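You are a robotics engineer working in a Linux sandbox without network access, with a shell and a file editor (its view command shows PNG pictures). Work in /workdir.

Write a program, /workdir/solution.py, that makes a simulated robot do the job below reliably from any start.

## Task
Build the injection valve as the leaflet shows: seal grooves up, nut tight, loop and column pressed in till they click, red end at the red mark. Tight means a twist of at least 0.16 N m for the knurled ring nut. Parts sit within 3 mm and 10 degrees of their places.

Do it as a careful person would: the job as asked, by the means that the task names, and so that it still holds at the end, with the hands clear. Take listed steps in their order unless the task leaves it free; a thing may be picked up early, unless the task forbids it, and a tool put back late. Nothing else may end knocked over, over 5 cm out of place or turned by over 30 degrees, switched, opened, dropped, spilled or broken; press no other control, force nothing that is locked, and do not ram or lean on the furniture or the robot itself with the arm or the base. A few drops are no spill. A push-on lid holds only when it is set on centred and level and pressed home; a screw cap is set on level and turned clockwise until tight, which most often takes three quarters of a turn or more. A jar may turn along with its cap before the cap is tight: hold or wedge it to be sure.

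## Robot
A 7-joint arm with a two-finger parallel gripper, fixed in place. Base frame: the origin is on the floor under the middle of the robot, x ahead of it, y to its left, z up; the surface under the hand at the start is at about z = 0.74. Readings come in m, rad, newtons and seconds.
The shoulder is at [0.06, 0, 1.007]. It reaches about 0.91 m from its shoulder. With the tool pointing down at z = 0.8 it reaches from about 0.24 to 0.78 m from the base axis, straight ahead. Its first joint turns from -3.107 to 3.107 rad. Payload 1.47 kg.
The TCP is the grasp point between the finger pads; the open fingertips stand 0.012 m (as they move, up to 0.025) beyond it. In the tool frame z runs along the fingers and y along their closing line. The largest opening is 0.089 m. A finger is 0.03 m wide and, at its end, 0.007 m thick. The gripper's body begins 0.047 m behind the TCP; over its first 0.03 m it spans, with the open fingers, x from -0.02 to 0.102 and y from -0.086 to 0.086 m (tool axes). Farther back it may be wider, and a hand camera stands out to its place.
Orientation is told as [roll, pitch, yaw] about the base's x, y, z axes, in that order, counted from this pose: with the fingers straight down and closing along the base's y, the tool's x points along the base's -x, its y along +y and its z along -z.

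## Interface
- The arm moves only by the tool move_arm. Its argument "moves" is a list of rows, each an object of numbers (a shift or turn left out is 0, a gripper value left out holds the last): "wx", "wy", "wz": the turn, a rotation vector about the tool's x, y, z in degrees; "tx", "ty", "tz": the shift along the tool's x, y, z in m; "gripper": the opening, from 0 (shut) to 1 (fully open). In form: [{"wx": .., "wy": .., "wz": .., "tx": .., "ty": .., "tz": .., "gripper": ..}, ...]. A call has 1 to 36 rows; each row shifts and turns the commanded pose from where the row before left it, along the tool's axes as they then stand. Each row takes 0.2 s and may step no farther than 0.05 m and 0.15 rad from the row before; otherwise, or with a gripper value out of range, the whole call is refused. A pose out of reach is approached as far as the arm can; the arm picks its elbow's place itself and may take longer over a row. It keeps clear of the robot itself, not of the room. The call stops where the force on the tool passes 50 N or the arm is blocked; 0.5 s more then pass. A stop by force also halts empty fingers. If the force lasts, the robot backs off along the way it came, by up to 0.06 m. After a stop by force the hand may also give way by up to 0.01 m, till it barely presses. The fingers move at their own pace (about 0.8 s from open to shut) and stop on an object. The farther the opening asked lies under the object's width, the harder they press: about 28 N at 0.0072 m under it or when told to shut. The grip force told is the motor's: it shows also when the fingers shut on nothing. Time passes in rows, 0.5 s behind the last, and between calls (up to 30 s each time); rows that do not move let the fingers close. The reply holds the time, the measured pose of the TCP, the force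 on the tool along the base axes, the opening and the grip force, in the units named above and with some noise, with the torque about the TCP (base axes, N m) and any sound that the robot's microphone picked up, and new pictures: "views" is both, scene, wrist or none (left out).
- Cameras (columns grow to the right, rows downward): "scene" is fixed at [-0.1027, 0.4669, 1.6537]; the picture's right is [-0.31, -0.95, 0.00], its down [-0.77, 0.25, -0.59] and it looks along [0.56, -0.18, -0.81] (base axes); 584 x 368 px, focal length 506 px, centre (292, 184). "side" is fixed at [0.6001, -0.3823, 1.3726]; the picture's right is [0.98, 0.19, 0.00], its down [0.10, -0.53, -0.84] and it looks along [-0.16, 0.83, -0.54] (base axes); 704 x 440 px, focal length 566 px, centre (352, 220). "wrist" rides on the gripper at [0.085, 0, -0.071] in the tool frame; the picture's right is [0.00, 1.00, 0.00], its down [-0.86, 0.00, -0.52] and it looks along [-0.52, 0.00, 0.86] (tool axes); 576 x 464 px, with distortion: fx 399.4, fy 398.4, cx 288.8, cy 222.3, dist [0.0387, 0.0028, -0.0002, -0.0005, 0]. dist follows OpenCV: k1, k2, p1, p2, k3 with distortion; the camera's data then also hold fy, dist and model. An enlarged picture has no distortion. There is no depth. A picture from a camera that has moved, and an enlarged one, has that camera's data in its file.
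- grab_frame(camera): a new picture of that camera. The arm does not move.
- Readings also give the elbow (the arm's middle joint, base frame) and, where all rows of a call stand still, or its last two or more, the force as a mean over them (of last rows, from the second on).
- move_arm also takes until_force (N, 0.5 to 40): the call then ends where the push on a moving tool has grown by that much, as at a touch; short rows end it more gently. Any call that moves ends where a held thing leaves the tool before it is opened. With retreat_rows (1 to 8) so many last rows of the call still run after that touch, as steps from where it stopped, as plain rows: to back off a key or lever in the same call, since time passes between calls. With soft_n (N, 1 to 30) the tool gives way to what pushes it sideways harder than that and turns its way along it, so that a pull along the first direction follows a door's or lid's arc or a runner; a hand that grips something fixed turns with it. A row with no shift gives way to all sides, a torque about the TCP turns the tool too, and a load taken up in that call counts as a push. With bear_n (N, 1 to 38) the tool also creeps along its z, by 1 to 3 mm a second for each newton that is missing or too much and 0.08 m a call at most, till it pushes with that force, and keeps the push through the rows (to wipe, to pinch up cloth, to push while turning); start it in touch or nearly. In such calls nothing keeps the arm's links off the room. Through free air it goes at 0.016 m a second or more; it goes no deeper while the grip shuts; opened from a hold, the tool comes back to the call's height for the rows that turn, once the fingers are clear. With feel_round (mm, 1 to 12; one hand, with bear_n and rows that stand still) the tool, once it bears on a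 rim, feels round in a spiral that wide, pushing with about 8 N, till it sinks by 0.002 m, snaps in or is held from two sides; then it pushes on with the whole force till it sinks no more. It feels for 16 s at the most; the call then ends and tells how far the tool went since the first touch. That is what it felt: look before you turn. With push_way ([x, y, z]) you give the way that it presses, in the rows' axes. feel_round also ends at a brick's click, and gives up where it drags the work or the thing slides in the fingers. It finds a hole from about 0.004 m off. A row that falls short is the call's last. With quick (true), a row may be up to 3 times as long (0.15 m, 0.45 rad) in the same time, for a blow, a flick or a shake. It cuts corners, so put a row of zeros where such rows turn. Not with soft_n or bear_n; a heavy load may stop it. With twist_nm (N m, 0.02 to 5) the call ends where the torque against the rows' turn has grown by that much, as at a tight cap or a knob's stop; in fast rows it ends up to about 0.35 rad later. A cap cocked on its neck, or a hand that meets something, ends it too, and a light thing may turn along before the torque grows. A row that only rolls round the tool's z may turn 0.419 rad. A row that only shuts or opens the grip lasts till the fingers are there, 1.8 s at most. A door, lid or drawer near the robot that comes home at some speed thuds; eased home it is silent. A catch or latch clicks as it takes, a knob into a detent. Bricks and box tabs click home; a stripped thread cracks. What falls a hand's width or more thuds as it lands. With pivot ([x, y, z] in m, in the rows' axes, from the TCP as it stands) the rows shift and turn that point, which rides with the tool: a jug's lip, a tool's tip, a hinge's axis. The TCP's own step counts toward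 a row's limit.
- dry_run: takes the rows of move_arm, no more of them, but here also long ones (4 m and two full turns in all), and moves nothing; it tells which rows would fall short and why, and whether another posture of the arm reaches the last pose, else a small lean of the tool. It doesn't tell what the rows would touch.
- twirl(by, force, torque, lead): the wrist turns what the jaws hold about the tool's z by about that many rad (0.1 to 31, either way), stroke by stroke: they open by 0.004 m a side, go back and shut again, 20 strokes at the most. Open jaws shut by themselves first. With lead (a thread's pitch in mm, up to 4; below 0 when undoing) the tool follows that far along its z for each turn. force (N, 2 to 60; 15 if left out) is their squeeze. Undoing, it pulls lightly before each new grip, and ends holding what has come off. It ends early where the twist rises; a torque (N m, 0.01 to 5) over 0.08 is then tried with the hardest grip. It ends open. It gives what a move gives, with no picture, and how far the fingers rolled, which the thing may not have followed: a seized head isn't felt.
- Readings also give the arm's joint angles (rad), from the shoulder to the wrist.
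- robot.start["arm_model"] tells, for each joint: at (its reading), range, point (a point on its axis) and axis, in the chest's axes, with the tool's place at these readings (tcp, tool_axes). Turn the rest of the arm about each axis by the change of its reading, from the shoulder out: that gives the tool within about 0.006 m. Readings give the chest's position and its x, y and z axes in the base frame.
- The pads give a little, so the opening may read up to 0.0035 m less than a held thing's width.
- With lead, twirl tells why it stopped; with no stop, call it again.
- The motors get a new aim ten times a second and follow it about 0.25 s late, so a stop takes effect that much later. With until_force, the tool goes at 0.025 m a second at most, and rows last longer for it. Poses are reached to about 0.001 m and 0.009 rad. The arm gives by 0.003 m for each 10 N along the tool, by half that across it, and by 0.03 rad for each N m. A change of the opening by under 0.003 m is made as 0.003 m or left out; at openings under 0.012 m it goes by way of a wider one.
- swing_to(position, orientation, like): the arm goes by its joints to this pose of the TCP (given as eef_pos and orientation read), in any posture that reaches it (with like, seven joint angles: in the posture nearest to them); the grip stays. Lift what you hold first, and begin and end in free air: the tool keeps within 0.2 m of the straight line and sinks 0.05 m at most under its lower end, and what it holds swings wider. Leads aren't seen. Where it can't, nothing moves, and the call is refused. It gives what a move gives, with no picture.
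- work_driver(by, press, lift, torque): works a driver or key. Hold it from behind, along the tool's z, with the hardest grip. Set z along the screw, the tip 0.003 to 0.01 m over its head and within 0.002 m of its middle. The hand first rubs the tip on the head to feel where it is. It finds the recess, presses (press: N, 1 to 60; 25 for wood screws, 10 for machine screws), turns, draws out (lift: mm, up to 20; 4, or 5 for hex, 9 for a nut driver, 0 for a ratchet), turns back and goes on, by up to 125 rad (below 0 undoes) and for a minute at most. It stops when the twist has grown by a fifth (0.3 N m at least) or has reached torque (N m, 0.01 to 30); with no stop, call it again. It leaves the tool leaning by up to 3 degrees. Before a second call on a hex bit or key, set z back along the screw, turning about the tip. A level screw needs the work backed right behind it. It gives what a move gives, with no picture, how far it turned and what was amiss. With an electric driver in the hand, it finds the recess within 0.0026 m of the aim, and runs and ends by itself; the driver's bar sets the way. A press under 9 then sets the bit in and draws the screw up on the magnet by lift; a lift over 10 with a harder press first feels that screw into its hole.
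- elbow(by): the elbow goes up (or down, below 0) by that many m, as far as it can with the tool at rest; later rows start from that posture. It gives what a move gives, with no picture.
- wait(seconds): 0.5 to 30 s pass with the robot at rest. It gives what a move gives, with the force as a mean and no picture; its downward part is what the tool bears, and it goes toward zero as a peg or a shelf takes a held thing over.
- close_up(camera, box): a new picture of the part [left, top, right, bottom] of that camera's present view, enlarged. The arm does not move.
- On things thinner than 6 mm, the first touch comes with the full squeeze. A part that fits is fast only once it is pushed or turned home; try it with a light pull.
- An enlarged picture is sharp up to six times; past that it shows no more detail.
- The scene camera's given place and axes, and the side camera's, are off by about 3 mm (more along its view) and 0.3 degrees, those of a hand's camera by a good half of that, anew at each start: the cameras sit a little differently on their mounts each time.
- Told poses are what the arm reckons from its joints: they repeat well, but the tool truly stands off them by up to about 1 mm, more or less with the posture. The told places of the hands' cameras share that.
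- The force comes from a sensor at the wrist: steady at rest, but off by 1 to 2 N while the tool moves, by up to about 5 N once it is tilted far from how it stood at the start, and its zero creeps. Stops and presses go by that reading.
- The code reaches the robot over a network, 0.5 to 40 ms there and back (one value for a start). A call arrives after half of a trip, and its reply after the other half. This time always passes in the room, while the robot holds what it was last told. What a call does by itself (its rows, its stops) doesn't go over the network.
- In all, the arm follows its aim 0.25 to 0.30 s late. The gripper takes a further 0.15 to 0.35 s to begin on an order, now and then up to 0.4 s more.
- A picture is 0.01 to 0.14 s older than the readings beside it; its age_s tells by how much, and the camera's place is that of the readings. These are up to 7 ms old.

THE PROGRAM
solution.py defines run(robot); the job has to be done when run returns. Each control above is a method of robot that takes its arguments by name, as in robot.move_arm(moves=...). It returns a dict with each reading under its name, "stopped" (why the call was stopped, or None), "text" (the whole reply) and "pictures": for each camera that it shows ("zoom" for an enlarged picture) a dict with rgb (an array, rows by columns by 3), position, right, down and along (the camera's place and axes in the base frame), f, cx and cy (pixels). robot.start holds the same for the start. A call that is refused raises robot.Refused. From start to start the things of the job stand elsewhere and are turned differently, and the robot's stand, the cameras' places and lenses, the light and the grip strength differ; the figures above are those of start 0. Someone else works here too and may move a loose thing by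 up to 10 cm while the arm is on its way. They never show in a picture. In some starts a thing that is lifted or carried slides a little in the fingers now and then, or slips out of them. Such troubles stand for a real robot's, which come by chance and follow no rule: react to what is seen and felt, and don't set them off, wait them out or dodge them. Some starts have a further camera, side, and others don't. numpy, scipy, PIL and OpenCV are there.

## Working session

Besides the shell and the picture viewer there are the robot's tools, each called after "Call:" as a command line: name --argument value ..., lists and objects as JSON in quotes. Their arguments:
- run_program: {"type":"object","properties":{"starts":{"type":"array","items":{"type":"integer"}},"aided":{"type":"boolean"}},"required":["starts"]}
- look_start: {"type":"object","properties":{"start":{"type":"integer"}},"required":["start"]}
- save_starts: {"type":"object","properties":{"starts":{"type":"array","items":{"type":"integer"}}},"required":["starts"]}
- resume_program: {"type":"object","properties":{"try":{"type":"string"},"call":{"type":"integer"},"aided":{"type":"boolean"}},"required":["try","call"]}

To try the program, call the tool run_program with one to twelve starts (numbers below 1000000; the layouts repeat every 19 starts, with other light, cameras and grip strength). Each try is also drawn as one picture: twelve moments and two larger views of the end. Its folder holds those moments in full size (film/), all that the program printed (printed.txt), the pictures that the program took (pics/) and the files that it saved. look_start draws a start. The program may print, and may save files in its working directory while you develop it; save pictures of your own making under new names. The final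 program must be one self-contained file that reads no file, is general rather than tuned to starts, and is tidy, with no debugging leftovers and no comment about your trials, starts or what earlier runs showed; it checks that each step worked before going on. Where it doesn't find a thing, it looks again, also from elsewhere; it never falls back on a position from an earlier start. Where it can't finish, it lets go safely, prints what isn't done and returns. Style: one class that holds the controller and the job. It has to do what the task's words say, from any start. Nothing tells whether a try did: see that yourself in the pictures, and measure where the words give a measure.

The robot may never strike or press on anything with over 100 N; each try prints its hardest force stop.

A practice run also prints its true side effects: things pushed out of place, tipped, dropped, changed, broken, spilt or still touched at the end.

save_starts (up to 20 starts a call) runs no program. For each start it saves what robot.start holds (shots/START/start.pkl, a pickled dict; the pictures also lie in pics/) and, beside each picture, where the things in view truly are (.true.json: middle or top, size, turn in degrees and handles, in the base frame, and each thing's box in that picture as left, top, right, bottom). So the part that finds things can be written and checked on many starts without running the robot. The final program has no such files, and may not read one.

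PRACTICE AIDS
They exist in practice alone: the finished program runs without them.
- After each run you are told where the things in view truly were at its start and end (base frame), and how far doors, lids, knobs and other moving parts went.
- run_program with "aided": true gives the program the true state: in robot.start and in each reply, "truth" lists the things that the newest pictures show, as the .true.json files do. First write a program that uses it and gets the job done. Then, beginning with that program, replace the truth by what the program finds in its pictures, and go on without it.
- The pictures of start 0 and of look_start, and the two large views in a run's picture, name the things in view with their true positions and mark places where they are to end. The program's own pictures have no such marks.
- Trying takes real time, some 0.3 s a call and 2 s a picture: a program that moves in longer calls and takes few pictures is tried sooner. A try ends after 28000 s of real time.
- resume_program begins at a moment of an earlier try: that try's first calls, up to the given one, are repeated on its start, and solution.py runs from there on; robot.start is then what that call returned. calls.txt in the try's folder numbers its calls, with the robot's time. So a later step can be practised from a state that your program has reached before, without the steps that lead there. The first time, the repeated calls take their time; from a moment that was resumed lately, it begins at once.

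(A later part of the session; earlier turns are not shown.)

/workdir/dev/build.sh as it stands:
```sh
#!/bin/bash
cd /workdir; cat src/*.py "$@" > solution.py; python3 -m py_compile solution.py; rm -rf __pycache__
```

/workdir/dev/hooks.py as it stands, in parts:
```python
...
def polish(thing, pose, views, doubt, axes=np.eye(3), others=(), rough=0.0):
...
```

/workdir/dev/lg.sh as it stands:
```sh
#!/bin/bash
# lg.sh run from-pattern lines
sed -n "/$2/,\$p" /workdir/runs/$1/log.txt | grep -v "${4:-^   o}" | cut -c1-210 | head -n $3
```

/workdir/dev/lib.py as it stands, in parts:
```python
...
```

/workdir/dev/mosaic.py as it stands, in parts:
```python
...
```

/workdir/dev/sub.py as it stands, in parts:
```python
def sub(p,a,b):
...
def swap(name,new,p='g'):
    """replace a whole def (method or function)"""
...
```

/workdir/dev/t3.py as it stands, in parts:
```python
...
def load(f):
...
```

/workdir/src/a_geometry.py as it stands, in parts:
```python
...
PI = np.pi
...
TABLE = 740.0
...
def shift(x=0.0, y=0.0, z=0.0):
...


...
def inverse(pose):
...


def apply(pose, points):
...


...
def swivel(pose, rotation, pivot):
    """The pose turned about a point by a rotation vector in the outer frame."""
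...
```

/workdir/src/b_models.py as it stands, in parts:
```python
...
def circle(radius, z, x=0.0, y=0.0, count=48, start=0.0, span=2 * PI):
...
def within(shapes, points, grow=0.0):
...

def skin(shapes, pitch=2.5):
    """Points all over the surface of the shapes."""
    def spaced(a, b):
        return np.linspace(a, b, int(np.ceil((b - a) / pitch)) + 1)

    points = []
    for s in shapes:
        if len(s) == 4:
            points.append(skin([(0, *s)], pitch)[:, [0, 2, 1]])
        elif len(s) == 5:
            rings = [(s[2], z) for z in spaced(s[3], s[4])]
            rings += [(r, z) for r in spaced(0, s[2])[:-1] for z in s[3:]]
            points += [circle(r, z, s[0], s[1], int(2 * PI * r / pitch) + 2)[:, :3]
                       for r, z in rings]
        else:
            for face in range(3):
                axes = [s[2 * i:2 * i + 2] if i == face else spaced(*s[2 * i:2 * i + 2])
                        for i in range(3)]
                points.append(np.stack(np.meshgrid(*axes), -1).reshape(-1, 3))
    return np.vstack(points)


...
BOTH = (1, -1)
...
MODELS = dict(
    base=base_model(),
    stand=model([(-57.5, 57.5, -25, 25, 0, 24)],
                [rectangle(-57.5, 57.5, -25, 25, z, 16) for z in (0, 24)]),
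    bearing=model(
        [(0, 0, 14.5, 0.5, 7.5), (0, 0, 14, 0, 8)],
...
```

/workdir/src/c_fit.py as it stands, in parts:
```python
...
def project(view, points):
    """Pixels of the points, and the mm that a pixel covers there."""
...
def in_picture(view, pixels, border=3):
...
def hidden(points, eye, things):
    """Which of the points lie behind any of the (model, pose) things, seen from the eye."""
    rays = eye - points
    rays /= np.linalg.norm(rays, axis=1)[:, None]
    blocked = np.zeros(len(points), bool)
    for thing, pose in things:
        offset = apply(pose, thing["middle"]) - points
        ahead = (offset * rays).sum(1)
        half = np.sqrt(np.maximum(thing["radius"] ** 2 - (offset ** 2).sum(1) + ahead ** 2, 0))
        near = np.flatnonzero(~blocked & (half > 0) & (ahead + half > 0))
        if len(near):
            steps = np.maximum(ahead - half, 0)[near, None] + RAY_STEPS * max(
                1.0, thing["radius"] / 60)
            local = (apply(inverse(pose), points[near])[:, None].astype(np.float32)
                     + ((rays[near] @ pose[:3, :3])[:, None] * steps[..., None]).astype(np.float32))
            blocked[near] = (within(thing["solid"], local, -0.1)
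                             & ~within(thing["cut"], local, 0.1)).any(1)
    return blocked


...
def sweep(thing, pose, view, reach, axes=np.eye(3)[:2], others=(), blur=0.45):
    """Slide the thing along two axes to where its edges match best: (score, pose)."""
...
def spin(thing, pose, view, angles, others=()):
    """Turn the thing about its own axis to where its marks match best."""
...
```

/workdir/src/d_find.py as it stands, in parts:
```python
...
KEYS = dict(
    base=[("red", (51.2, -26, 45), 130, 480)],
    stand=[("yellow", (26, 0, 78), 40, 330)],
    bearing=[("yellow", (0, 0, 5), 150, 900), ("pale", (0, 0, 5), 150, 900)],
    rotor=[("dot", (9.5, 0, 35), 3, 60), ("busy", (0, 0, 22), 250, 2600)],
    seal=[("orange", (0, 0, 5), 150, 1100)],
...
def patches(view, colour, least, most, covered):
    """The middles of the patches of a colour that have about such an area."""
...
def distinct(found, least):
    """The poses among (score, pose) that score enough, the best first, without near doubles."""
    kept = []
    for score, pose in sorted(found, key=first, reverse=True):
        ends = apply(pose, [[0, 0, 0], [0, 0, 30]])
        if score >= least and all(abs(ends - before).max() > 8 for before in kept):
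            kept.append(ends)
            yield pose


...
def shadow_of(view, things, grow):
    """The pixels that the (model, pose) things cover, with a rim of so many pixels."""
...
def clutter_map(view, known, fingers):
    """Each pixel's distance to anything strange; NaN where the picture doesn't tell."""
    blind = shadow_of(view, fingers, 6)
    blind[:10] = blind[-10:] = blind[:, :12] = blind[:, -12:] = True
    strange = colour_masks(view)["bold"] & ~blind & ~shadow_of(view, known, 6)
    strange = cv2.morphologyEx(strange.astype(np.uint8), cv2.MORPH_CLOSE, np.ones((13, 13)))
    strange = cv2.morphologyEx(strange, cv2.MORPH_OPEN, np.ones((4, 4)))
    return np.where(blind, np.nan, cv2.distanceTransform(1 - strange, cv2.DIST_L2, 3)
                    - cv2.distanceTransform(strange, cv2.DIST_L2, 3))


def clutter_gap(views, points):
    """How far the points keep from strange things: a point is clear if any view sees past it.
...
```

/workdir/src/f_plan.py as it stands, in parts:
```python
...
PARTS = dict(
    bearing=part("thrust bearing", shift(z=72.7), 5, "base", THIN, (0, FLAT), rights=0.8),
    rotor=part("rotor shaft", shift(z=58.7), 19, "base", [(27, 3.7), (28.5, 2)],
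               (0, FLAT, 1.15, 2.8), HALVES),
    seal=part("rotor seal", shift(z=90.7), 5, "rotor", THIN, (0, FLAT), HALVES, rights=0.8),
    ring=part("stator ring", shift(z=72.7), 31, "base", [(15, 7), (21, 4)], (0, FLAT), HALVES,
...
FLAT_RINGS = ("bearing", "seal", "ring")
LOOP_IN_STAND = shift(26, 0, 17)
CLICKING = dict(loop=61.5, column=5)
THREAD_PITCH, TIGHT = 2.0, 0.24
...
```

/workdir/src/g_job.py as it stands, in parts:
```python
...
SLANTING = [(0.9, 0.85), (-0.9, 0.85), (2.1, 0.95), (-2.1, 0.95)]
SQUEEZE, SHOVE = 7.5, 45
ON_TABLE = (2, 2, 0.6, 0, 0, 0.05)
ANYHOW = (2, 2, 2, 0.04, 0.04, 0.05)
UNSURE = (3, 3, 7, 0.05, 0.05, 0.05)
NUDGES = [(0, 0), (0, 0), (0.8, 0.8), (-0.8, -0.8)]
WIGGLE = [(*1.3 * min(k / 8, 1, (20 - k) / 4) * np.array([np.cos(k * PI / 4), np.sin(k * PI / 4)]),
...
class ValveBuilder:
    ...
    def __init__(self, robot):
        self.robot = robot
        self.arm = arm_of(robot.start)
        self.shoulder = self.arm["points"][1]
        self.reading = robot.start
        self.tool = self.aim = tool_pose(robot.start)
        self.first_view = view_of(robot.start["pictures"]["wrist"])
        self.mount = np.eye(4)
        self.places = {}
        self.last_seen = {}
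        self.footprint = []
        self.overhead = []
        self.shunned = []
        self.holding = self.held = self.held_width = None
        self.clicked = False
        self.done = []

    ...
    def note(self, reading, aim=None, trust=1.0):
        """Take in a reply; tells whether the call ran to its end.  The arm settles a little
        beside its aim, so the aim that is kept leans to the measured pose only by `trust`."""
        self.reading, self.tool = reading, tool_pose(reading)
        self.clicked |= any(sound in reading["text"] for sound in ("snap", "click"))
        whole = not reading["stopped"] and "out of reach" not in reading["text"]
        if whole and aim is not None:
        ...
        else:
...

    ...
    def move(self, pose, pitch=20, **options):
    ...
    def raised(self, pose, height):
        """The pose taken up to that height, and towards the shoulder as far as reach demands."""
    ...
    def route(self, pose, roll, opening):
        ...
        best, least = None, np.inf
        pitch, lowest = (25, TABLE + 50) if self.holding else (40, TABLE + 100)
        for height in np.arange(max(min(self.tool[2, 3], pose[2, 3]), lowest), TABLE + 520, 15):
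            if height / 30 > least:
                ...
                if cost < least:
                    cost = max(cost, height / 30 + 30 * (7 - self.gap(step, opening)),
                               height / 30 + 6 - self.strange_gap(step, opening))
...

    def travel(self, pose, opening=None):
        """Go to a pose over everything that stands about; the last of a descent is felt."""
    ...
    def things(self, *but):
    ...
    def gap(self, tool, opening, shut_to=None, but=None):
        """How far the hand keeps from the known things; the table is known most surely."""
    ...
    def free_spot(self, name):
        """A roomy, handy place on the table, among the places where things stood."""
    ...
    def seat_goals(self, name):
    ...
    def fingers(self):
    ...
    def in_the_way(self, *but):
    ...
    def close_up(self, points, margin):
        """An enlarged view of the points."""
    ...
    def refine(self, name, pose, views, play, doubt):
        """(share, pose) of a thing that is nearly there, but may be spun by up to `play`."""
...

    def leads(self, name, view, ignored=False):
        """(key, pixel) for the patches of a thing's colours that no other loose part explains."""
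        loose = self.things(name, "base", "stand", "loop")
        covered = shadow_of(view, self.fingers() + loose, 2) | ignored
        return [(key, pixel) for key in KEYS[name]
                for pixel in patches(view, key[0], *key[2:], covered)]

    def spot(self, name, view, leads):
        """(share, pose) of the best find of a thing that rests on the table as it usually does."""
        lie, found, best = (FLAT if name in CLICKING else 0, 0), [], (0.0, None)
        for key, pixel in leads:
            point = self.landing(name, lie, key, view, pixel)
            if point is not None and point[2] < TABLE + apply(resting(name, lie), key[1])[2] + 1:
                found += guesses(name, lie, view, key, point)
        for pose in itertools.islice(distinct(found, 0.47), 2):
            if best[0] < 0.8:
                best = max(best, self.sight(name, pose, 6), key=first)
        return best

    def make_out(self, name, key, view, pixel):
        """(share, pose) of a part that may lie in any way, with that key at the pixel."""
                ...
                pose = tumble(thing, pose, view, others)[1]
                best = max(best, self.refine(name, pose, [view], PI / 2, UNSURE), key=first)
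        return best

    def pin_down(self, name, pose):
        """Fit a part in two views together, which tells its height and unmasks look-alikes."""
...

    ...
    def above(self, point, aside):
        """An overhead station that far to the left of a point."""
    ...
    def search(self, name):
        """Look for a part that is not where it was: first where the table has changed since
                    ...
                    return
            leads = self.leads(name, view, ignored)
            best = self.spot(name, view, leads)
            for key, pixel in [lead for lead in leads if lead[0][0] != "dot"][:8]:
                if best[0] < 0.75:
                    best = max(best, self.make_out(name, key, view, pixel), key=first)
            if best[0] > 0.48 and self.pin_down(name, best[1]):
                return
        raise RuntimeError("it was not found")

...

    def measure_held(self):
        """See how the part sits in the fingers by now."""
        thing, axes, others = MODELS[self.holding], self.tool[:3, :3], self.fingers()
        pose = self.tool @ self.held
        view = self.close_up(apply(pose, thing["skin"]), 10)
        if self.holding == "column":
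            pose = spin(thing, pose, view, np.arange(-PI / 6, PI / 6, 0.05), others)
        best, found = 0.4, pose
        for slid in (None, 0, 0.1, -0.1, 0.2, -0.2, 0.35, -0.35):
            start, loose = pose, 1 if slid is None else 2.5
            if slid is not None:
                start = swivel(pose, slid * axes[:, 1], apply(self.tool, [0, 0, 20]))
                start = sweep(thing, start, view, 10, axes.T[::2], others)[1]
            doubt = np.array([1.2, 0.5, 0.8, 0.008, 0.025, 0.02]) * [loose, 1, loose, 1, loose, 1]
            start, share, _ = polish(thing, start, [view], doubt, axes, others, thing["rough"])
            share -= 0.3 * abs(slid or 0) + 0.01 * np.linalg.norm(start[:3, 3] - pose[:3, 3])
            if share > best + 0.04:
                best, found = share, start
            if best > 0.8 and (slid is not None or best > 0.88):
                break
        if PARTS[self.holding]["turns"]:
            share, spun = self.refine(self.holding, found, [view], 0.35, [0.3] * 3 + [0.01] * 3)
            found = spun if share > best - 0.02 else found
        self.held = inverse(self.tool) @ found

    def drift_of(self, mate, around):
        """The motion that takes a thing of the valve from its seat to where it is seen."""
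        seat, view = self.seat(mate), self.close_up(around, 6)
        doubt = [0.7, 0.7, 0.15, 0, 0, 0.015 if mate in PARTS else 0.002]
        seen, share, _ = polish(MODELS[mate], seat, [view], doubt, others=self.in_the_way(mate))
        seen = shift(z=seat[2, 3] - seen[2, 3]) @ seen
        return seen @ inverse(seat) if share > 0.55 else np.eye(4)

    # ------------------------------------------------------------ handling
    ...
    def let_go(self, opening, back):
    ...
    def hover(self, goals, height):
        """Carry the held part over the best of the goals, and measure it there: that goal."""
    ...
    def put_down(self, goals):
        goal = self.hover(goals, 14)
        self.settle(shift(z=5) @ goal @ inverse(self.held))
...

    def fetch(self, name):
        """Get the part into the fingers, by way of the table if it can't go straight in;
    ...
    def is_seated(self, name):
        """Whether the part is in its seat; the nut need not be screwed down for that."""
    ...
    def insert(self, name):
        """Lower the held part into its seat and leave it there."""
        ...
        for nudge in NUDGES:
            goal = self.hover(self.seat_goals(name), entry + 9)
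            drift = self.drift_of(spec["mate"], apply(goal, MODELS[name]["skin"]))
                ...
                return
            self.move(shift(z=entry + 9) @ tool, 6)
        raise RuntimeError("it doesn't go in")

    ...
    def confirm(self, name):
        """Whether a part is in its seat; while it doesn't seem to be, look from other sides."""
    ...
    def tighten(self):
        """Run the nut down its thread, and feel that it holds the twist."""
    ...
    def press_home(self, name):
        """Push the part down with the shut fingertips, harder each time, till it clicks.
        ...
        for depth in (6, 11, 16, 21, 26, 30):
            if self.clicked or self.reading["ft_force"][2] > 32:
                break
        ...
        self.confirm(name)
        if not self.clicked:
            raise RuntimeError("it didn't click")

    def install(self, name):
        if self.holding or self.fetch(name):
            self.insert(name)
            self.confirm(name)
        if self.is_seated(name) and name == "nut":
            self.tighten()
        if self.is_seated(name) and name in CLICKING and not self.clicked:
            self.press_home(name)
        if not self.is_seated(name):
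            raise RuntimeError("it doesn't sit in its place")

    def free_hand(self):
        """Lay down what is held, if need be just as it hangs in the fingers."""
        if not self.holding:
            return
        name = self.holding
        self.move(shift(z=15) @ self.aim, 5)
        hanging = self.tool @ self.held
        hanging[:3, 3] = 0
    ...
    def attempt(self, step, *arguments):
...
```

```bash
cd /workdir && dev/lg.sh 026_start13 '139. choose_grip ring' 200 | grep -v "^   o" | sed 's/ T\[[^]]*\]//' | cut -c1-150 | awk 'NR<16 || /measure|put_down|search|drift/' | head -36; echo;  dev/lg.sh 026_start3 'choose_grip nut' 200 | sed 's/ T\[[^]]*\]//' | cut -c1-150 | awk 'NR<14 || /measure|put_down|search|drift/' | head -32
```

```text
[139] choose_grip ring direct tilt -0>0 open 53 held [-0.   0.  31.6] y-75.0 t0.1
[153]  F[ 0.1 -0.3  0.4] w42.5 part [  53.5 -156.4   10. ] y134.4 t0.1 :: 
[156]  F[ 1.8 -5.3  6.7] w42.1 part [  3.7   1.9 117.8] y-179.7 t0.5 :: 
[156] measure_held held [ 0.5  0.  31.3] y-75.2 t0.4 ERR[6.5 9.6 3.7] true y-32.0 t102
[158]  F[ 4.9 -4.1  9.6] w42.1 part [  2.9   2.8 117.3] y179.8 t0.4 :: 
[158] measure_held held [ 0.5  0.  31.3] y-75.2 t0.4 ERR[6.6 9.7 4.3] true y-32.0 t100
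[158] drift_of base [ 0.06 -0.01] yaw0.0
[160]  F[ 0.3 -0.2  0.4] w42.1 part [  1.    6.5 113.3] y179.9 t1.3 :: stopped in row 3: FORCE
[162]  F[ 0.3 -0.5  0.7] w42.1 part [  1.7   6.7 113.2] y179.9 t1.2 :: stopped in row 4: FORCE
[166]  F[ 0.3 -0.2  6. ] w42.1 part [ -1.1  -0.1 113.9] y180.0 t0.1 :: 
[167]  F[ 0.1 -0.5  0.9] w42.1 part [ -1.2  -0.5 113.9] y180.0 t0.2 :: stopped in row 4: FORCE
[172]  F[ 1.7 -1.1  4.4] w42.1 part [  2.6   0.8 113.1] y179.9 t0.2 :: 
[173]  F[ 1.3 -0.8  1.1] w42.1 part [  2.5   0.4 113.2] y180.0 t0.1 :: stopped in row 4: FORCE
[174]  F[ 0.8 -0.5  3. ] w42.1 part [ -2.   -0.7 114.1] y-180.0 t0.1 :: 
[175]  F[0.  0.1 3.3] w42.1 part [ -1.9  -0.6 114.1] y-180.0 t0.1 :: 
[175] measure_held held [ 0.5  0.  31.3] y-75.2 t0.4 ERR[6.9 9.7 1.1] true y-30.0 t88
[175] drift_of base [-0.06 -0.16] yaw0.0
[192] measure_held held [ 0.5  0.  31.3] y-75.2 t0.4 ERR[6.7 9.8 0.2] true y-29.0 t85
[192] drift_of base [0.12 0.05] yaw0.0
[209] measure_held held [ 0.5  0.  31.3] y-75.2 t0.4 ERR[ 6.4  9.6 -0.3] true y-28.0 t83
[209] drift_of base [0.01 0.09] yaw0.0
[232] measure_held held [ 0.5  0.  31.3] y-75.2 t0.4 ERR[8.5 9.  0.5] true y-41.0 t82
[238] put_down put down
[244 cpu2] search ring [365.  330.5 761.3] y-42.9 t90.0 up-0.0 ERR[ 0.1 -0.1  0.3] true y-43.0 t90
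[271] measure_held held [17.2  0.3 33.4] y82.7 t50.1 ERR[ 0.2 -0.2 -0.6] true y135.0 t0
[271] drift_of base [-0.1  -0.13] yaw0.0
[308] measure_held held [ 0.4 -0.9 34. ] y104.6 t0.1 ERR[ 0.8 -0.1 -0. ] true y135.0 t0
[308] drift_of base [-0.06  0.05] yaw-0.0
[334] search nut [488.6 263.8 740. ] y90.0 t0.6 up1.0 ERR[-0.5 -1.  -0.1] true y-132.0 t0
[350] measure_held held [-0.3 -0.6 48.3] y-59.8 t0.4 ERR[ 0.7 -0.  -0.2] true y-117.0 t1
[350] drift_of stator [0.06 0.51] yaw0.0
[475] measure_held held [-0.8 -0.5 58.8] y89.4 t0.3 ERR[ 0.1 -0.4 -0.2] true y-45.0 t0
[475] drift_of stator [-0.21  0.19] yaw0.1
[516] measure_held held [29.4  0.4 21. ] y-89.5 t89.7 ERR[ 0.9 -0.9 -0.4] true y-45.0 t0
[519] measure_held held [29.1  0.6 20.9] y-89.7 t89.8 ERR[-0.  -0.6 -0.5] true y-45.0 t0
[519] drift_of base [ 0.2  -0.32] yaw0.0

[404] choose_grip nut direct tilt 0>-0 open 65 held [-0.  -0.  47.8] y-90.0 t0.0
[415]  F[ 0.4  0.4 -1.3] w54.4 part [184.3 -97.   10.2] y-179.8 t0.1 :: 
[419]  F[-2.1 -1.8  3.1] w54.4 part [  0.5  -0.6 132.5] y-149.9 t0.3 :: 
[419] measure_held held [-0.   0.4 47.2] y-90.0 t0.1 ERR[12.6  6.4  4.4] true y126.0 t56
[419] drift_of stator [0.17 0.45] yaw-0.1
[420]  F[ 0.3 -0.3  7.2] w54.4 part [ -2.2   3.  128.2] y-149.9 t0.5 :: 
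[421]  F[0.6 0.2 9.1] w54.4 part [ -2.2   2.4 127. ] y-149.9 t0.6 :: 
[423]  F[ 0.2  0.3 -0.6] w54.4 part [ -3.2   2.8 125.1] y-149.8 t0.7 :: stopped in row 7: FORCE
[428]  F[-1.  -0.1  2.2] w54.4 part [  0.8  -0.1 123.1] y-150.0 t0.2 :: 
[429]  F[-0.1  0.6 -0.1] w54.4 part [  1.   -0.3 123. ] y-150.2 t0.3 :: stopped in row 4: FORCE
[433]  F[-0.6 -1.2  4.1] w54.4 part [ -1.5   1.2 122.8] y-150.0 t0.3 :: 
[435]  F[ 0.3  0.  -0.1] w54.4 part [ -1.8   1.3 122.6] y-150.0 t0.3 :: stopped in row 4: FORCE
[436]  F[ 0.7  0.4 -1.4] w54.4 part [ -0.3  -0.4 129.3] y-150.0 t0.3 :: 
[437] measure_held held [-0.   0.4 47.2] y-90.0 t0.1 ERR[13.4  7.2 -1.6] true y123.0 t75
[437] drift_of stator [0.49 0.57] yaw0.0
[454] measure_held held [-0.   0.4 47.2] y-90.0 t0.1 ERR[13.4  7.8 -3.4] true y122.0 t78
[454] drift_of stator [0.31 0.37] yaw-0.1
[472] measure_held held [-0.   0.4 47.2] y-90.0 t0.1 ERR[13.3  6.7 -4.5] true y121.0 t82
[472] drift_of stator [0.19 0.51] yaw-0.0
[495] measure_held held [-0.   0.4 47.2] y-90.0 t0.1 ERR[13.   8.1 -7.3] true y125.0 t87
[502] put_down put down
[508 cpu1] search nut [422.3 248.5 764.4] y124.4 t89.8 up0.0 ERR[-1.1 -1.4 -2.5] true y124.0 t90
[528] measure_held held [-17.5   0.1  34.3] y-87.1 t50.4 ERR[-0.7 -0.2 -0.8] true y131.0 t1
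[528] drift_of stator [0.22 0.68] yaw0.2
[663] measure_held held [-0.2  0.6 58.9] y88.8 t0.4 ERR[-1.2 -1.5  0.4] true y-90.0 t0
[663] drift_of stator [0.26 0.33] yaw0.0
[716] measure_held held [-15.9   0.1  28.3] y-93.2 t81.2 ERR[ 0.3 -2.1  0.7] true y-89.0 t11
[719] measure_held held [-15.9   0.1  28.3] y-94.5 t81.2 ERR[ 0.5 -3.  -0.1] true y-89.0 t12
[719] drift_of base [0. 0.] yaw0.0
[756] measure_held held [ 0.   0.6 41.8] y-90.0 t0.4 ERR[-0.7 -0.7  0.2] true y9.0 t0
[756] drift_of base [0.2  0.19] yaw0.0
```

```bash
cd /workdir/runs && grep -n "^   o" 026_start13/log.txt | awk -F: -v a=$(grep -n '^\[156\]  F' 026_start13/log.txt | cut -d: -f1) '$1>a' | head -2 | cut -c1-80; grep -n "^   o" 026_start3/log.txt | awk -F: -v a=$(grep -n '^\[419\]  F' 026_start3/log.txt | cut -d: -f1) '$1>a' | head -2| cut -c1-80
cat > /tmp/sl.py <<'E'
import re,glob,numpy as np
for f in sorted(glob.glob('/workdir/runs/02[236]_*/log.txt')+glob.glob('/workdir/runs/01[789]_*/log.txt')+glob.glob('/workdir/runs/02[01]_*/log.txt')):
    g=None; ev=[]
    for l in open(f):
        m=re.search(r'choose_grip (\w+) .*held \[(.*)\] y(\S+) t(\S+)',l)
        if m: g=(m[1],np.array(m[2].split(),float),float(m[3]),float(m[4])); n=0
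        m=re.search(r'^\[(\d+).*measure_held held \[(.*?)\] y(\S+) t(\S+)(.*)',l)
        if m and g:
            p=np.array(m[2].split(),float); d=p-g[1]
            e=re.search(r'ERR\[(.*)\]',m[5]); e=np.array(e[1].split(),float) if e else np.zeros(3)
            if n==0 and (np.linalg.norm(d)>2.2 or abs(float(m[4])-g[3])>2 or np.linalg.norm(e)>3.5): ev.append(f"{m[1]} {g[0]} d{d.round(1)} dt{float(m[4])-g[3]:.0f} e{e}")
            n+=1
        if 'slipped' in l: ev.append('SLIP '+l.split()[1])
    if ev: print(f.split('/')[3], ' | '.join(ev))
E
python3 /tmp/sl.py
```

```text
95:   o57 ring 0.08 n17 [396.8 468.7 857.6] y135.2 t0.4 d[ 0.3  0.2 -0.2]
96:   o58 ring 0.18 n38 [397.9 470.8 849. ] y135.1 t1.5 d[-0.  -0.  -0.2]
466:   o393 nut 0.18 n40 [557.9 203.1 872.6] y119.9 t0.5 d[-0.6 -0.2  0.2]
467:   o394 nut 0.37 n82 [559.7 204.  861.3] y119.8 t0.8 d[ 1.8  1.  -0.3]
017_start0 SLIP seal:
018_start5 SLIP column:
018_start6 285 loop d[-1.3  0.3  2.3] dt0 e[-0.7 -0.7 -0.7]
022_start1 88 rotor d[0.3 0.4 3.2] dt1 e[ 0.7 -0.9 -0.5]
022_start10 98 seal d[ 0.9 -0.2 -2.5] dt0 e[ 0.6  0.7 -0.5] | 368 column d[-3.8  1.1 10.4] dt-4 e[  0.5  -3.8 -11. ]
022_start11 SLIP seal: | SLIP stator:
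022_start12 116 ring d[0.8 0.4 5.7] dt0 e[-0.4 -1.2 -0.9]
022_start8 SLIP seal: | 116 seal d[ 0.7  0.4 -3.8] dt0 e[ 0.9  0.2 -0.4] | SLIP column:
023_start10 234 ring d[0.2 0.  3.9] dt0 e[ 0.5  0.3 -0.1]
023_start15 352 column d[ 0.6 -1.1  2.5] dt-0 e[ 0.5 -0.8  0.7]
023_start18 55 bearing d[-0.9  0.6  4. ] dt0 e[-0.2 -1.5 -0.4] | SLIP stator:
026_start10 SLIP bearing:
026_start13 SLIP ring: | 156 ring d[ 0.5  0.  -0.3] dt0 e[6.5 9.6 3.7] | SLIP nut:
026_start18 SLIP ring: | SLIP stator:
026_start3 SLIP rotor: | 419 nut d[ 0.   0.4 -0.6] dt0 e[12.6  6.4  4.4] | 716 column d[0.8 0.1 2.5] dt-0 e[ 0.3 -2.1  0.7]
```

```bash
cd /workdir/runs && python3 ../dev/mosaic.py /workdir/m.png 2 560 026_start13/o057_ring.jpg 026_start3/o393_nut.jpg; sed -n '/\[404\] choose_grip nut/,/\[419\]/p' 026_start3/log.txt | cut -c1-140; grep -n "" 026_start3/calls.txt | awk '$0 ~ /41[0-9]\./' | cut -c1-200 | head
```

```text
[404] choose_grip nut direct tilt 0>-0 open 65 held [-0.  -0.  47.8] y-90.0 t0.0
   o392 nut 0.92 n224 [461.6  20.1 740.1] y90.0 t0.0 d[-0.1  0.  -0.1]
[415]  F[ 0.4  0.4 -1.3] T[-0.1, 0.07, -0.01] w54.4 part [184.3 -97.   10.2] y-179.8 t0.1 :: 
[419]  F[-2.1 -1.8  3.1] T[-0.27, 0.37, 0.01] w54.4 part [  0.5  -0.6 132.5] y-149.9 t0.3 :: 
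267:267 411.4 s move_arm
268:268 413.4 s move_arm
269:269 414.7 s move_arm
270:270 418.7 s move_arm
271:271 418.7 s close_up
272:272 419.2 s close_up
```

View /workdir/m.png

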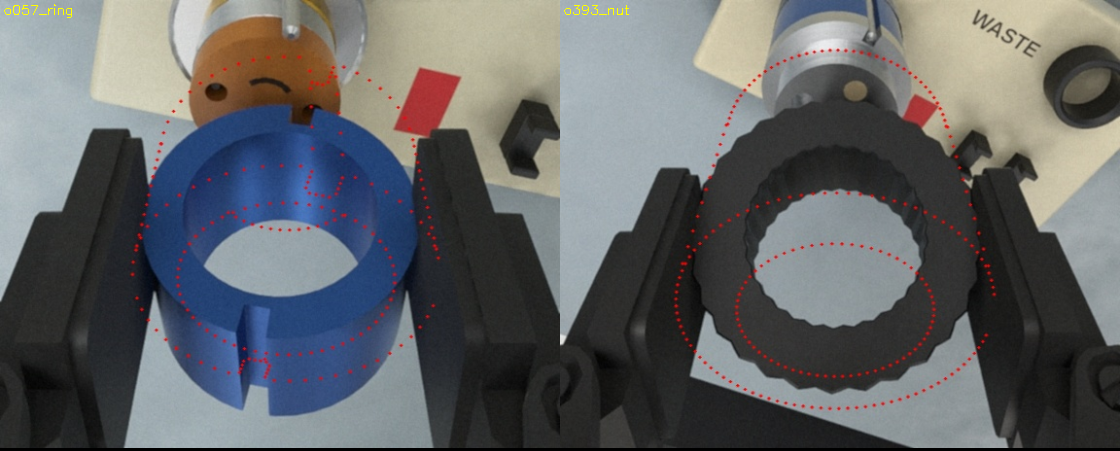

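```bash
cd /workdir && cat dev/t3.py | head -30; ls runs/026_start10/state*; sed -n '/install rotor: it slipped/,/289 cpu42/p' runs/026_start3/log.txt | grep -v "^\[.* F\[" | awk '/^   o/{n++; if ($3>0.45) print substr($0,1,70); next} {print substr($0,1,120)}' | awk 'NR%1==0' | grep -v "rotor 0.4\|rotor 0.5[0-4]" | head -50
```

```text
from lib import *
def load(f):
    b=ValveBuilder.__new__(ValveBuilder); b.__dict__.update(pickle.load(open(f,'rb'))); b.holding=None; b.__dict__.setdefault('shunned',[]); return b
tl=lambda p:round(np.degrees(np.arccos(np.clip(-p[2,2],-1,1)))*np.sign(p[2,0]))
def chain(b,name,log):
    for step in range(5):
        g=b.choose_grip(name)
        if g is None: log.append('NONE'); return False
        goal=g['goal']
        log.append(f"{'D' if not g['detour'] else 't%d:'%(180-abs(tl(goal)))}{tl(b.places[name]@inverse(g['held']))}>{tl(goal@inverse(g['held']))}")
        if not g['detour']: return True
        up=abs(goal[2,2]) if name in REVERSIBLE else goal[2,2]
        if up>0.5: goal=shift(*goal[:2,3],740)@turn(z=rng.uniform(0,6.3) if name!='rotor' else np.radians(yaw(goal)))
        elif name=='seal': goal=swivel(goal,np.cross(UP,goal[:3,2])*goal[2,2],goal[:3,3])
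        b.places[name]=goal
    log.append('LOOP'); return False
rng=np.random.default_rng(0)
if __name__=='__main__':
  for name in sys.argv[1:]:
    for tilt in list(PARTS[name]['tilts'])+[PI]*(name=='seal'):
        if tilt==0: continue
        out=[];t=time.time()
        for k in range(5):
            b=load(sorted(glob.glob('runs/016_start0/state_*'),key=os.path.getmtime)[2])
            for n in PARTS:
                if n==name: break
                b.places[n]=b.places['base']@PARTS[n]['seat']
            xy=[(330,220),(480,250),(590,390),(300,600),(560,120)][k]
            b.places[name]=shift(*xy,740)@turn(z=rng.uniform(0,6.3))@resting(name,(tilt,0))@turn(z=rng.uniform(0,6.3)*(name!='loop'))
            log=[]; chain(b,name,log); out.append(' '.join(log))
runs/026_start10/state_123.pkl
runs/026_start10/state_145.pkl
runs/026_start10/state_181.pkl
runs/026_start10/state_19.pkl
runs/026_start10/state_209.pkl
runs/026_start10/state_367.pkl
runs/026_start10/state_37.pkl
runs/026_start10/state_450.pkl
runs/026_start10/state_465.pkl
runs/026_start10/state_52.pkl
runs/026_start10/state_525.pkl
runs/026_start10/state_593.pkl
runs/026_start10/state_606.pkl
runs/026_start10/state_620.pkl
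runs/026_start10/state_631.pkl
runs/026_start10/state_644.pkl
runs/026_start10/state_88.pkl
install rotor: it slipped out of the fingers
[94 cpu4] attempt === ('rotor',) False
   o54 rotor 0.57 n82 [732.  108.8 767.8] y-12.2 t57.8 d[-0.2 -0.2 -0.
   o130 rotor 0.61 n52 [555.  188.1 846.9] y172.0 t29.1 d[-0.3 -0.4  0
   o132 rotor 0.61 n51 [554.9 187.8 847.6] y-58.3 t29.0 d[-0.4 -0.1 -0
   o136 rotor 0.58 n49 [555.  188.  847.3] y-97.3 t29.0 d[-0.4 -0.8 -0
   o163 rotor 0.68 n54 [549.2 204.2 849.6] y165.7 t16.9 d[ 2.4 -0.2 -7
   o165 rotor 0.65 n52 [549.2 204.3 849.5] y70.7 t16.8 d[ 2.8 -0.8 -7.
   o174 rotor 0.81 n67 [455.1 267.3 769.4] y-62.6 t7.1 d[-0.1  0.2 -7.
[160 cpu46] search rotor [455.1 267.1 770.6] y-45.4 t7.2 up-1.0 ERR[-250.   172.2    1.2] true y25.0 t58
[160 cpu9] choose_grip rotor NONE
install rotor: there is no way to get at it
[160 cpu57] attempt === ('rotor',) False
   o185 rotor 0.67 n54 [549.5 204.1 849.3] y177.6 t16.7 d[ 2.6  0.2 -7
   o190 rotor 0.66 n52 [549.6 204.5 849.3] y-67.1 t16.5 d[ 2.1 -0.2 -7
   o193 rotor 0.81 n67 [455.3 267.3 769.4] y-69.5 t7.1 d[ 0.1  0.5 -7.
   o218 rotor 0.79 n164 [689.8  89.4 740.3] y24.8 t58.4 d[-0.1 -1.5 -5
   o220 rotor 0.56 n232 [690.5  89.8 740.7] y24.6 t58.3 d[ 0.   0.1 -0
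[200 cpu15] search rotor [690.5  89.8 740.7] y24.6 t58.3 up0.5 ERR[-1.2 -0.7 -0.6] true y25.0 t58
[200 cpu7] choose_grip rotor DETOUR [699.3 105.9 740. ] y74.5 t0.0 tilt 17>57 open 39 held [-26.6   0.   35.8] y-33.7 t5
   o221 rotor 0.78 n145 [690.6  89.1 740.6] y24.6 t58.2 d[ 0.1 -0.  -0
   o222 rotor 0.71 n117 [699.6 105.7 754.7] y74.6 t0.3 d[-0.  -0.2  0.
   o223 rotor 0.74 n122 [699.6 105.6 754.8] y74.7 t0.5 d[-0.1 -0.4  0.
   o224 rotor 0.60 n90 [701.7 108.5 753. ] y74.5 t5.5 d[ 0.1 -0.1 -0.1
   o225 rotor 0.76 n125 [699.5 105.3 754.9] y74.8 t0.9 d[1.6 1.7 0.1]
   o230 rotor 0.77 n126 [699.5 105.7 754.8] y75.2 t0.5 d[-0.2  0.   0.
[223] measure_held held [-25.5  -0.2  34.6] y-35.0 t56.9 ERR[-0.4 -0.2  0.3] true y75.0 t1
[229] put_down put down
   o231 rotor 0.62 n101 [698.9 105.9 740. ] y-105.8 t0.0 d[-0.1  0.   
   o240 rotor 0.63 n55 [700.  103.1 780.8] y-69.4 t14.2 d[ 0.6 -0.5  4
   o241 rotor 0.59 n97 [698.8 105.8 740.7] y74.3 t0.5 d[-0.2 -0.1  0.7
   o242 rotor 0.62 n95 [693.7 111.2 735.7] y73.2 t11.4 d[-0.2  0.8 -5.
   o243 rotor 0.60 n99 [698.7 105.9 740.6] y74.3 t0.7 d[ 0.7 -0.6  0.7
   o244 rotor 0.63 n99 [693.8 112.1 737.2] y73.0 t12.9 d[-1.6  1.  -4.
   o245 rotor 0.62 n102 [698.8 105.9 740.7] y-105.7 t0.5 d[-0.8 -0.2 -
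   o256 rotor 0.70 n133 [698.4 105.6 740.1] y-105.7 t0.0 d[0.  0.1 0.1
   o318 rotor 0.71 n136 [698.9 104.9 740. ] y74.2 t0.0 d[-0.1  0.  -0.
   o320 rotor 0.70 n133 [699.3 105.2 739.7] y74.4 t0.6 d[ 0.4  0.3 -0.
   o322 rotor 0.70 n134 [699.3 105.2 739.8] y74.4 t0.6 d[ 1.3  0.8 -1.
   o327 rotor 0.70 n134 [699.3 105.2 739.8] y-105.6 t0.6 d[ 0.6  0.9 -
   o336 rotor 0.62 n50 [554.3 186.6 850.9] y-92.2 t28.6 d[ 0.7  1.8 -3
   o337 rotor 0.57 n47 [554.2 186.  851.8] y-17.3 t28.9 d[ 0.5  1.5 -2
[289 cpu42] search rotor [698.5 104.7 740.1] y74.3 t0.4 up1.0 ERR[-1.6 -1.2 -0.4] true y74.0 t0
```

```bash
cd /workdir && cat > /tmp/t8.py <<'E'
import sys; sys.path.insert(0,'/workdir/dev')
from t3 import *
b=load('runs/026_start10/state_450.pkl')
xs=np.arange(200,1000,4.);ys=np.arange(-450,750,4.)
G=np.zeros((len(xs),len(ys)))
pts=np.array([[x,y,TABLE+10] for x in xs for y in ys])
gaps=np.full(len(pts),-np.inf)
for view in b.overhead:
    pixels,scale=project(view,pts); seen=in_picture(view,pixels); u,v=pixels[seen].astype(int).T
    gaps[seen]=np.fmax(gaps[seen],view['clutter'][v,u]*scale[seen])
G=gaps.reshape(len(xs),len(ys))[::-1,::-1]
im=np.zeros(G.shape+(3,),np.uint8); im[...,1]=np.clip(G*2.5,0,255); im[G<0]=(0,0,255); im[~np.isfinite(G)]=(90,0,0)
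for k,p in b.places.items(): cv2.circle(im,(int((746-p[1,3])/4),int((996-p[0,3])/4)),3,(255,255,255),-1)
cv2.circle(im,(int((746+144)/4),int((996-514)/4)),3,(255,0,255),-1)
im=cv2.resize(im,None,fx=2,fy=2,interpolation=cv2.INTER_NEAREST)
v=b.overhead[0]; c=v['clutter']; a=np.zeros(c.shape+(3,),np.uint8); a[...,1]=np.clip(np.nan_to_num(c)*2.5,0,255); a[c<0]=(0,0,255); a[np.isnan(c)]=(90,0,0)
w=cv2.imread(sorted(glob.glob('runs/026_start10/pics/*_wrist.png'))[0])
h=400; r=lambda i:cv2.resize(i,(int(i.shape[1]*h/i.shape[0]),h))
cv2.imwrite('m.png',np.hstack([r(im),r(a),r(w)]))
print(len(b.overhead), [clutter_gap(b.overhead,np.array([[514,-144,750.]]))], b.free_spot('vial'))
E
python3 /tmp/t8.py
```

```text
7 [np.float64(99.0)] [ 514.55 -143.95]
```

View /workdir/m.png

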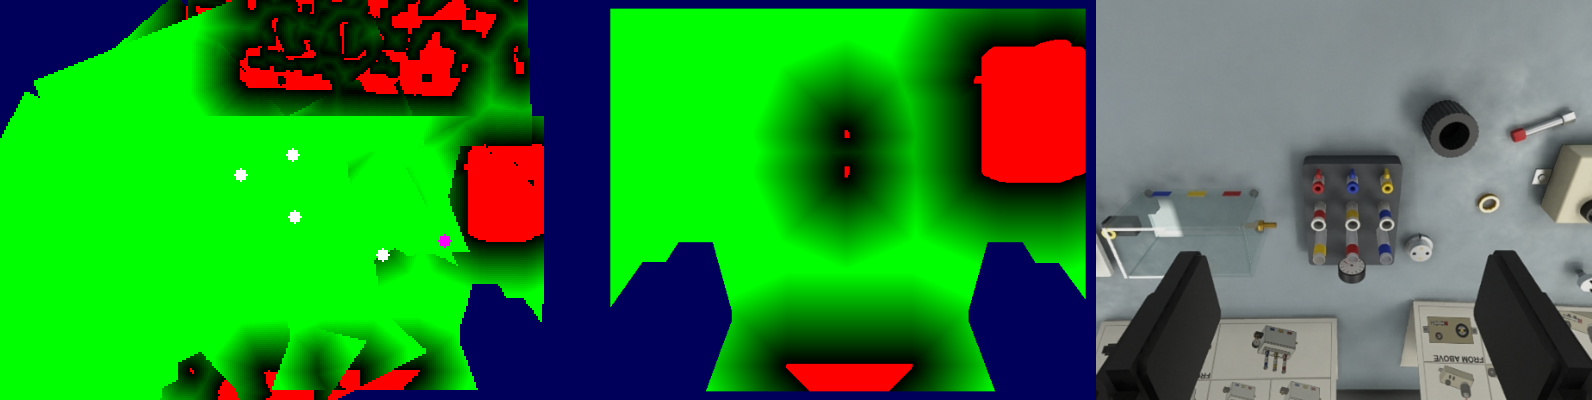

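```bash
cd /workdir && cat > /tmp/e7.py <<'E'
import sys; sys.path.insert(0,'/workdir/dev')
from sub import *
sub('d','''    return np.where(blind, np.nan, cv2.distanceTransform(1 - strange, cv2.DIST_L2, 3)
                    - cv2.distanceTransform(strange, cv2.DIST_L2, 3))''','''    outside, inside, seen = (cv2.distanceTransform(mask.astype(np.uint8), cv2.DIST_L2, 3)
                             for mask in (1 - strange, strange, ~blind))
    return np.where(blind, np.nan, np.minimum(outside, seen + 6) - inside)''')
sub('b','''def skin(shapes, pitch=2.5):''','''def fills(thing, points, grow=0.0):
    """Which of the points lie in the thing's matter."""
    return within(thing["solid"], points, grow) & ~within(thing["cut"], points, -grow)


def skin(shapes, pitch=2.5):''')
sub('c','''            blocked[near] = (within(thing["solid"], local, -0.1)
                             & ~within(thing["cut"], local, 0.1)).any(1)''','''            blocked[near] = fills(thing, local, -0.1).any(1)''')
sub('g','''        pitch, lowest = (25, TABLE + 50) if self.holding else (40, TABLE + 100)
''','''        pitch, lowest, room = (25, TABLE + 50, 18) if self.holding else (40, TABLE + 100, 7)
''')
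sub('g','30 * (7 - self.gap(step, opening))','30 * (room - self.gap(step, opening))')
swap('leads','''
    def leads(self, name, view, ignored=False):
        """(key, pixel) for the patches of a thing's colours that no other loose part explains."""
        covered = shadow_of(view, self.fingers() + self.things(name, "base", "stand", "loop"), 2)
        return [(key, pixel) for key in KEYS[name]
                for pixel in patches(view, key[0], *key[2:], covered | ignored)
                if not covered[int(pixel[1]), int(pixel[0])]]

    def can_be(self, name, pose):
        """Whether there is room for a part in that pose."""
        thing = MODELS[name]
        core = thing["middle"] + 0.85 * (thing["skin"] - thing["middle"])
        core = apply(pose, core[fills(thing, core)])
        sunk = core[:, 2] < TABLE - 3
        for other, place in self.things(name):
            sunk |= fills(other, apply(inverse(place), core), -0.5)
        return sunk.mean() < 0.08
''')
sub('g','''                best = max(best, self.refine(name, pose, [view], PI / 2, UNSURE), key=first)
        return best
''','''                share, pose = self.refine(name, pose, [view], PI / 2, UNSURE)
                if share > best[0] and self.can_be(name, shift(z=5) @ pose):
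                    best = share, pose
        return best
''')
swap('pin_down','''
    def pin_down(self, name, pose, view):
        """(share, pose) of a part in this view and another one together, which tells its height
        and unmasks look-alikes."""
        thing, middle = MODELS[name], apply(pose, MODELS[name]["middle"])
        ray = middle - view["camera"][:3, 3]
        self.travel(self.above(middle, np.copysign(150, np.cross(middle - self.shoulder, ray)[2])))
        other = self.close_up(apply(pose, thing["skin"]), 16)
        axes = [ray / np.linalg.norm(ray), 0.1 * other["camera"][:3, 1]]
        pose = sweep(thing, pose, other, 25, axes, self.in_the_way(name))[1]
        share, pose = self.refine(name, pose, [view, other], 0.3, ANYHOW)
        return share * self.can_be(name, shift(z=1) @ pose), pose

    def look_for(self, name, view, leads):
        """Follow up the leads in a view from above; tells whether the part was found."""
        finds = [self.spot(name, view, leads)]
        for key, pixel in [lead for lead in leads if lead[0][0] != "dot"][:8]:
            if max(finds, key=first)[0] < 0.75:
                finds.append(self.make_out(name, key, view, pixel))
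        poses = itertools.islice(distinct(finds, max(0.48, max(finds, key=first)[0] - 0.15)), 3)
        sights = [(pose, self.close_up(apply(pose, MODELS[name]["skin"]), 8)) for pose in poses]
        share, pose = max([(0.0, None)] + [self.pin_down(name, *sight) for sight in sights], key=first)
        if share > 0.48:
            self.places[name] = pose
        return name in self.places
''')
sub('d','''        ends = apply(pose, [[0, 0, 0], [0, 0, 30]])
        if score >= least and all(abs(ends - before).max() > 8 for before in kept):
''','''        if score < least:
            break
        ends = apply(pose, [[0, 0, 0], [0, 0, 30]])
        if all(abs(ends - before).max() > 8 for before in kept):
''')
sub('g','''            leads = self.leads(name, view, ignored)
            best = self.spot(name, view, leads)
            for key, pixel in [lead for lead in leads if lead[0][0] != "dot"][:8]:
                if best[0] < 0.75:
                    best = max(best, self.make_out(name, key, view, pixel), key=first)
            if best[0] > 0.48 and self.pin_down(name, best[1]):
                return
''','''            if self.look_for(name, view, self.leads(name, view, ignored)):
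                return
''')
swap('measure_held','''
    def measure_held(self):
        """See how the part sits in the fingers by now: it may have rolled, slid or swung."""
        thing, axes, others = MODELS[self.holding], self.tool[:3, :3], self.fingers()
        pose = self.tool @ self.held
        view = self.close_up(apply(pose, thing["skin"]), 10)

        def slid(start, reach):
            return sweep(thing, start, view, reach, axes.T[::2], others)

        if self.holding == "column":
            pose = spin(thing, pose, view, np.arange(-PI / 6, PI / 6, 0.05), others)
        if self.holding == "loop":
            pose = max((swivel(pose, roll * pose[:3, 1], apply(pose, COIL))
                        for roll in np.arange(-12, 13) * 0.03), key=lambda p: slid(p, 8)[0])
        best, found = 0.4, pose
        for swing in (None, *SWINGS):
            start, loose, size = pose, 1 if swing is None else 2.5, abs(swing or 0)
            if swing is not None:
                start = slid(swivel(pose, swing * axes[:, 1], apply(self.tool, [0, 0, 20])),
                             12 + 10 * size)[1]
            doubt = np.array([1.2, 0.5, 0.8, 0.008, 0.025, 0.02]) * [loose, 1, loose, 1, loose, 1]
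            start, share, _ = polish(thing, start, [view], doubt, axes, others, thing["rough"])
            share -= min(0.3 * size + 0.01 * np.linalg.norm(start[:3, 3] - pose[:3, 3]), 0.17)
            if share > best + 0.04:
                best, found = share, start
            if best > (0.88 if swing is None else 0.8 if size < 0.4 else 0.62):
                break
        if PARTS[self.holding]["turns"]:
            share, spun = self.refine(self.holding, found, [view], 0.35, [0.3] * 3 + [0.01] * 3)
            found = spun if share > best - 0.02 else found
        self.held = inverse(self.tool) @ found
''')
sub('g','''NUDGES = ''','''SWINGS = [0, *np.outer([0.1, 0.2, *np.arange(0.35, 1.8, 0.13)], BOTH).ravel()]
NUDGES = ''')
sub('f','LOOP_IN_STAND = shift(26, 0, 17)\n','LOOP_IN_STAND, COIL = shift(26, 0, 17), (0, 0, 42.5)\n')
sub('g','goal = self.hover(goals, 14)','goal = self.hover(goals, HOVER)')
sub('g','self.hover(self.seat_goals(name), entry + 9)','self.hover(self.seat_goals(name), entry + HOVER)')
sub('g','self.move(shift(z=entry + 9) @ tool, 6)','self.move(shift(z=entry + HOVER) @ tool, 6)')
sub('g','SQUEEZE, SHOVE = 7.5, 45','SQUEEZE, HOVER, SHOVE = 7.5, 20, 45')
# clicks by part, final check, ending
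sub('g','''        self.clicked = False
        self.done = []''','''        self.current = None
        self.clicked = set()
        self.done = set()''')
sub('g','''        self.clicked |= any(sound in reading["text"] for sound in ("snap", "click"))
''','''        if "snap" in reading["text"] or "click" in reading["text"]:
            self.clicked.add(self.current)
''')
sub('g','''        self.clicked = False
        self.held = shift''','''        self.clicked.discard(name)
        self.held = shift''')
sub('g','if self.clicked or self.reading','if name in self.clicked or self.reading')
sub('g','''        if not self.clicked:
''','''        if name not in self.clicked:
''')
swap('install','''
    def install(self, name):
        self.current = name
        if self.holding or self.fetch(name):
            self.insert(name)
            self.confirm(name)
        if self.is_seated(name) and name == "nut":
            self.tighten()
        if self.is_seated(name) and name in CLICKING and name not in self.clicked:
            self.press_home(name)
        if not self.is_seated(name):
            raise RuntimeError("it doesn't sit in its place")

    def check_over(self):
        """Look once more at the parts that later work may have disturbed."""
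        self.move(self.raised(self.aim, TABLE + 260))
        self.done -= {name for name in ("loop", "column", "vial") if not self.confirm(name)}
''')
swap('build','''
    def withdraw(self):
        """Leave the hand empty and clear; what it still holds is lowered till it rests."""
        if self.holding:
            self.move(shift(z=TABLE - self.aim[2, 3]) @ self.aim, 3, until_force=3.5)
            self.let_go(self.held_width + 16, 45)
        self.move(self.raised(self.aim, TABLE + 260))

    def assemble(self):
        """Fit the parts that are not yet done, in their order; tells whether all went in."""
        for name in PARTS:
            for _ in range(7):
                if name in self.done or self.attempt(self.install, name):
                    self.done.add(name)
                    break
                self.attempt(self.free_hand)
            else:
                return False
        return True

    def build(self):
        ready = self.attempt(self.survey) and any(self.attempt(self.calibrate) for _ in range(2))
        if ready and self.assemble():
            self.attempt(self.check_over)
            self.assemble()
        self.attempt(self.withdraw)
        undone = [spec["label"] for name, spec in PARTS.items() if name not in self.done]
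        print("Not fitted: " + ", ".join(undone) if undone else "The valve is built.")
''')
E
cp -r src /tmp/src_bak7 && python3 /tmp/e7.py && dev/build.sh && grep -n "def shove" -A32 src/g_job.py | head -5
```

```text
536:    def shove(self, name):
537-        """Push a part that can't be gripped where it lies into the open, with shut fingertips."""
538-        points = apply(self.places[name], MODELS[name]["skin"][::3])
539-        middle = points.mean(0)
540-        others = cKDTree(np.vstack([apply(pose, thing["skin"]) for thing, pose in self.things(name)]))
```

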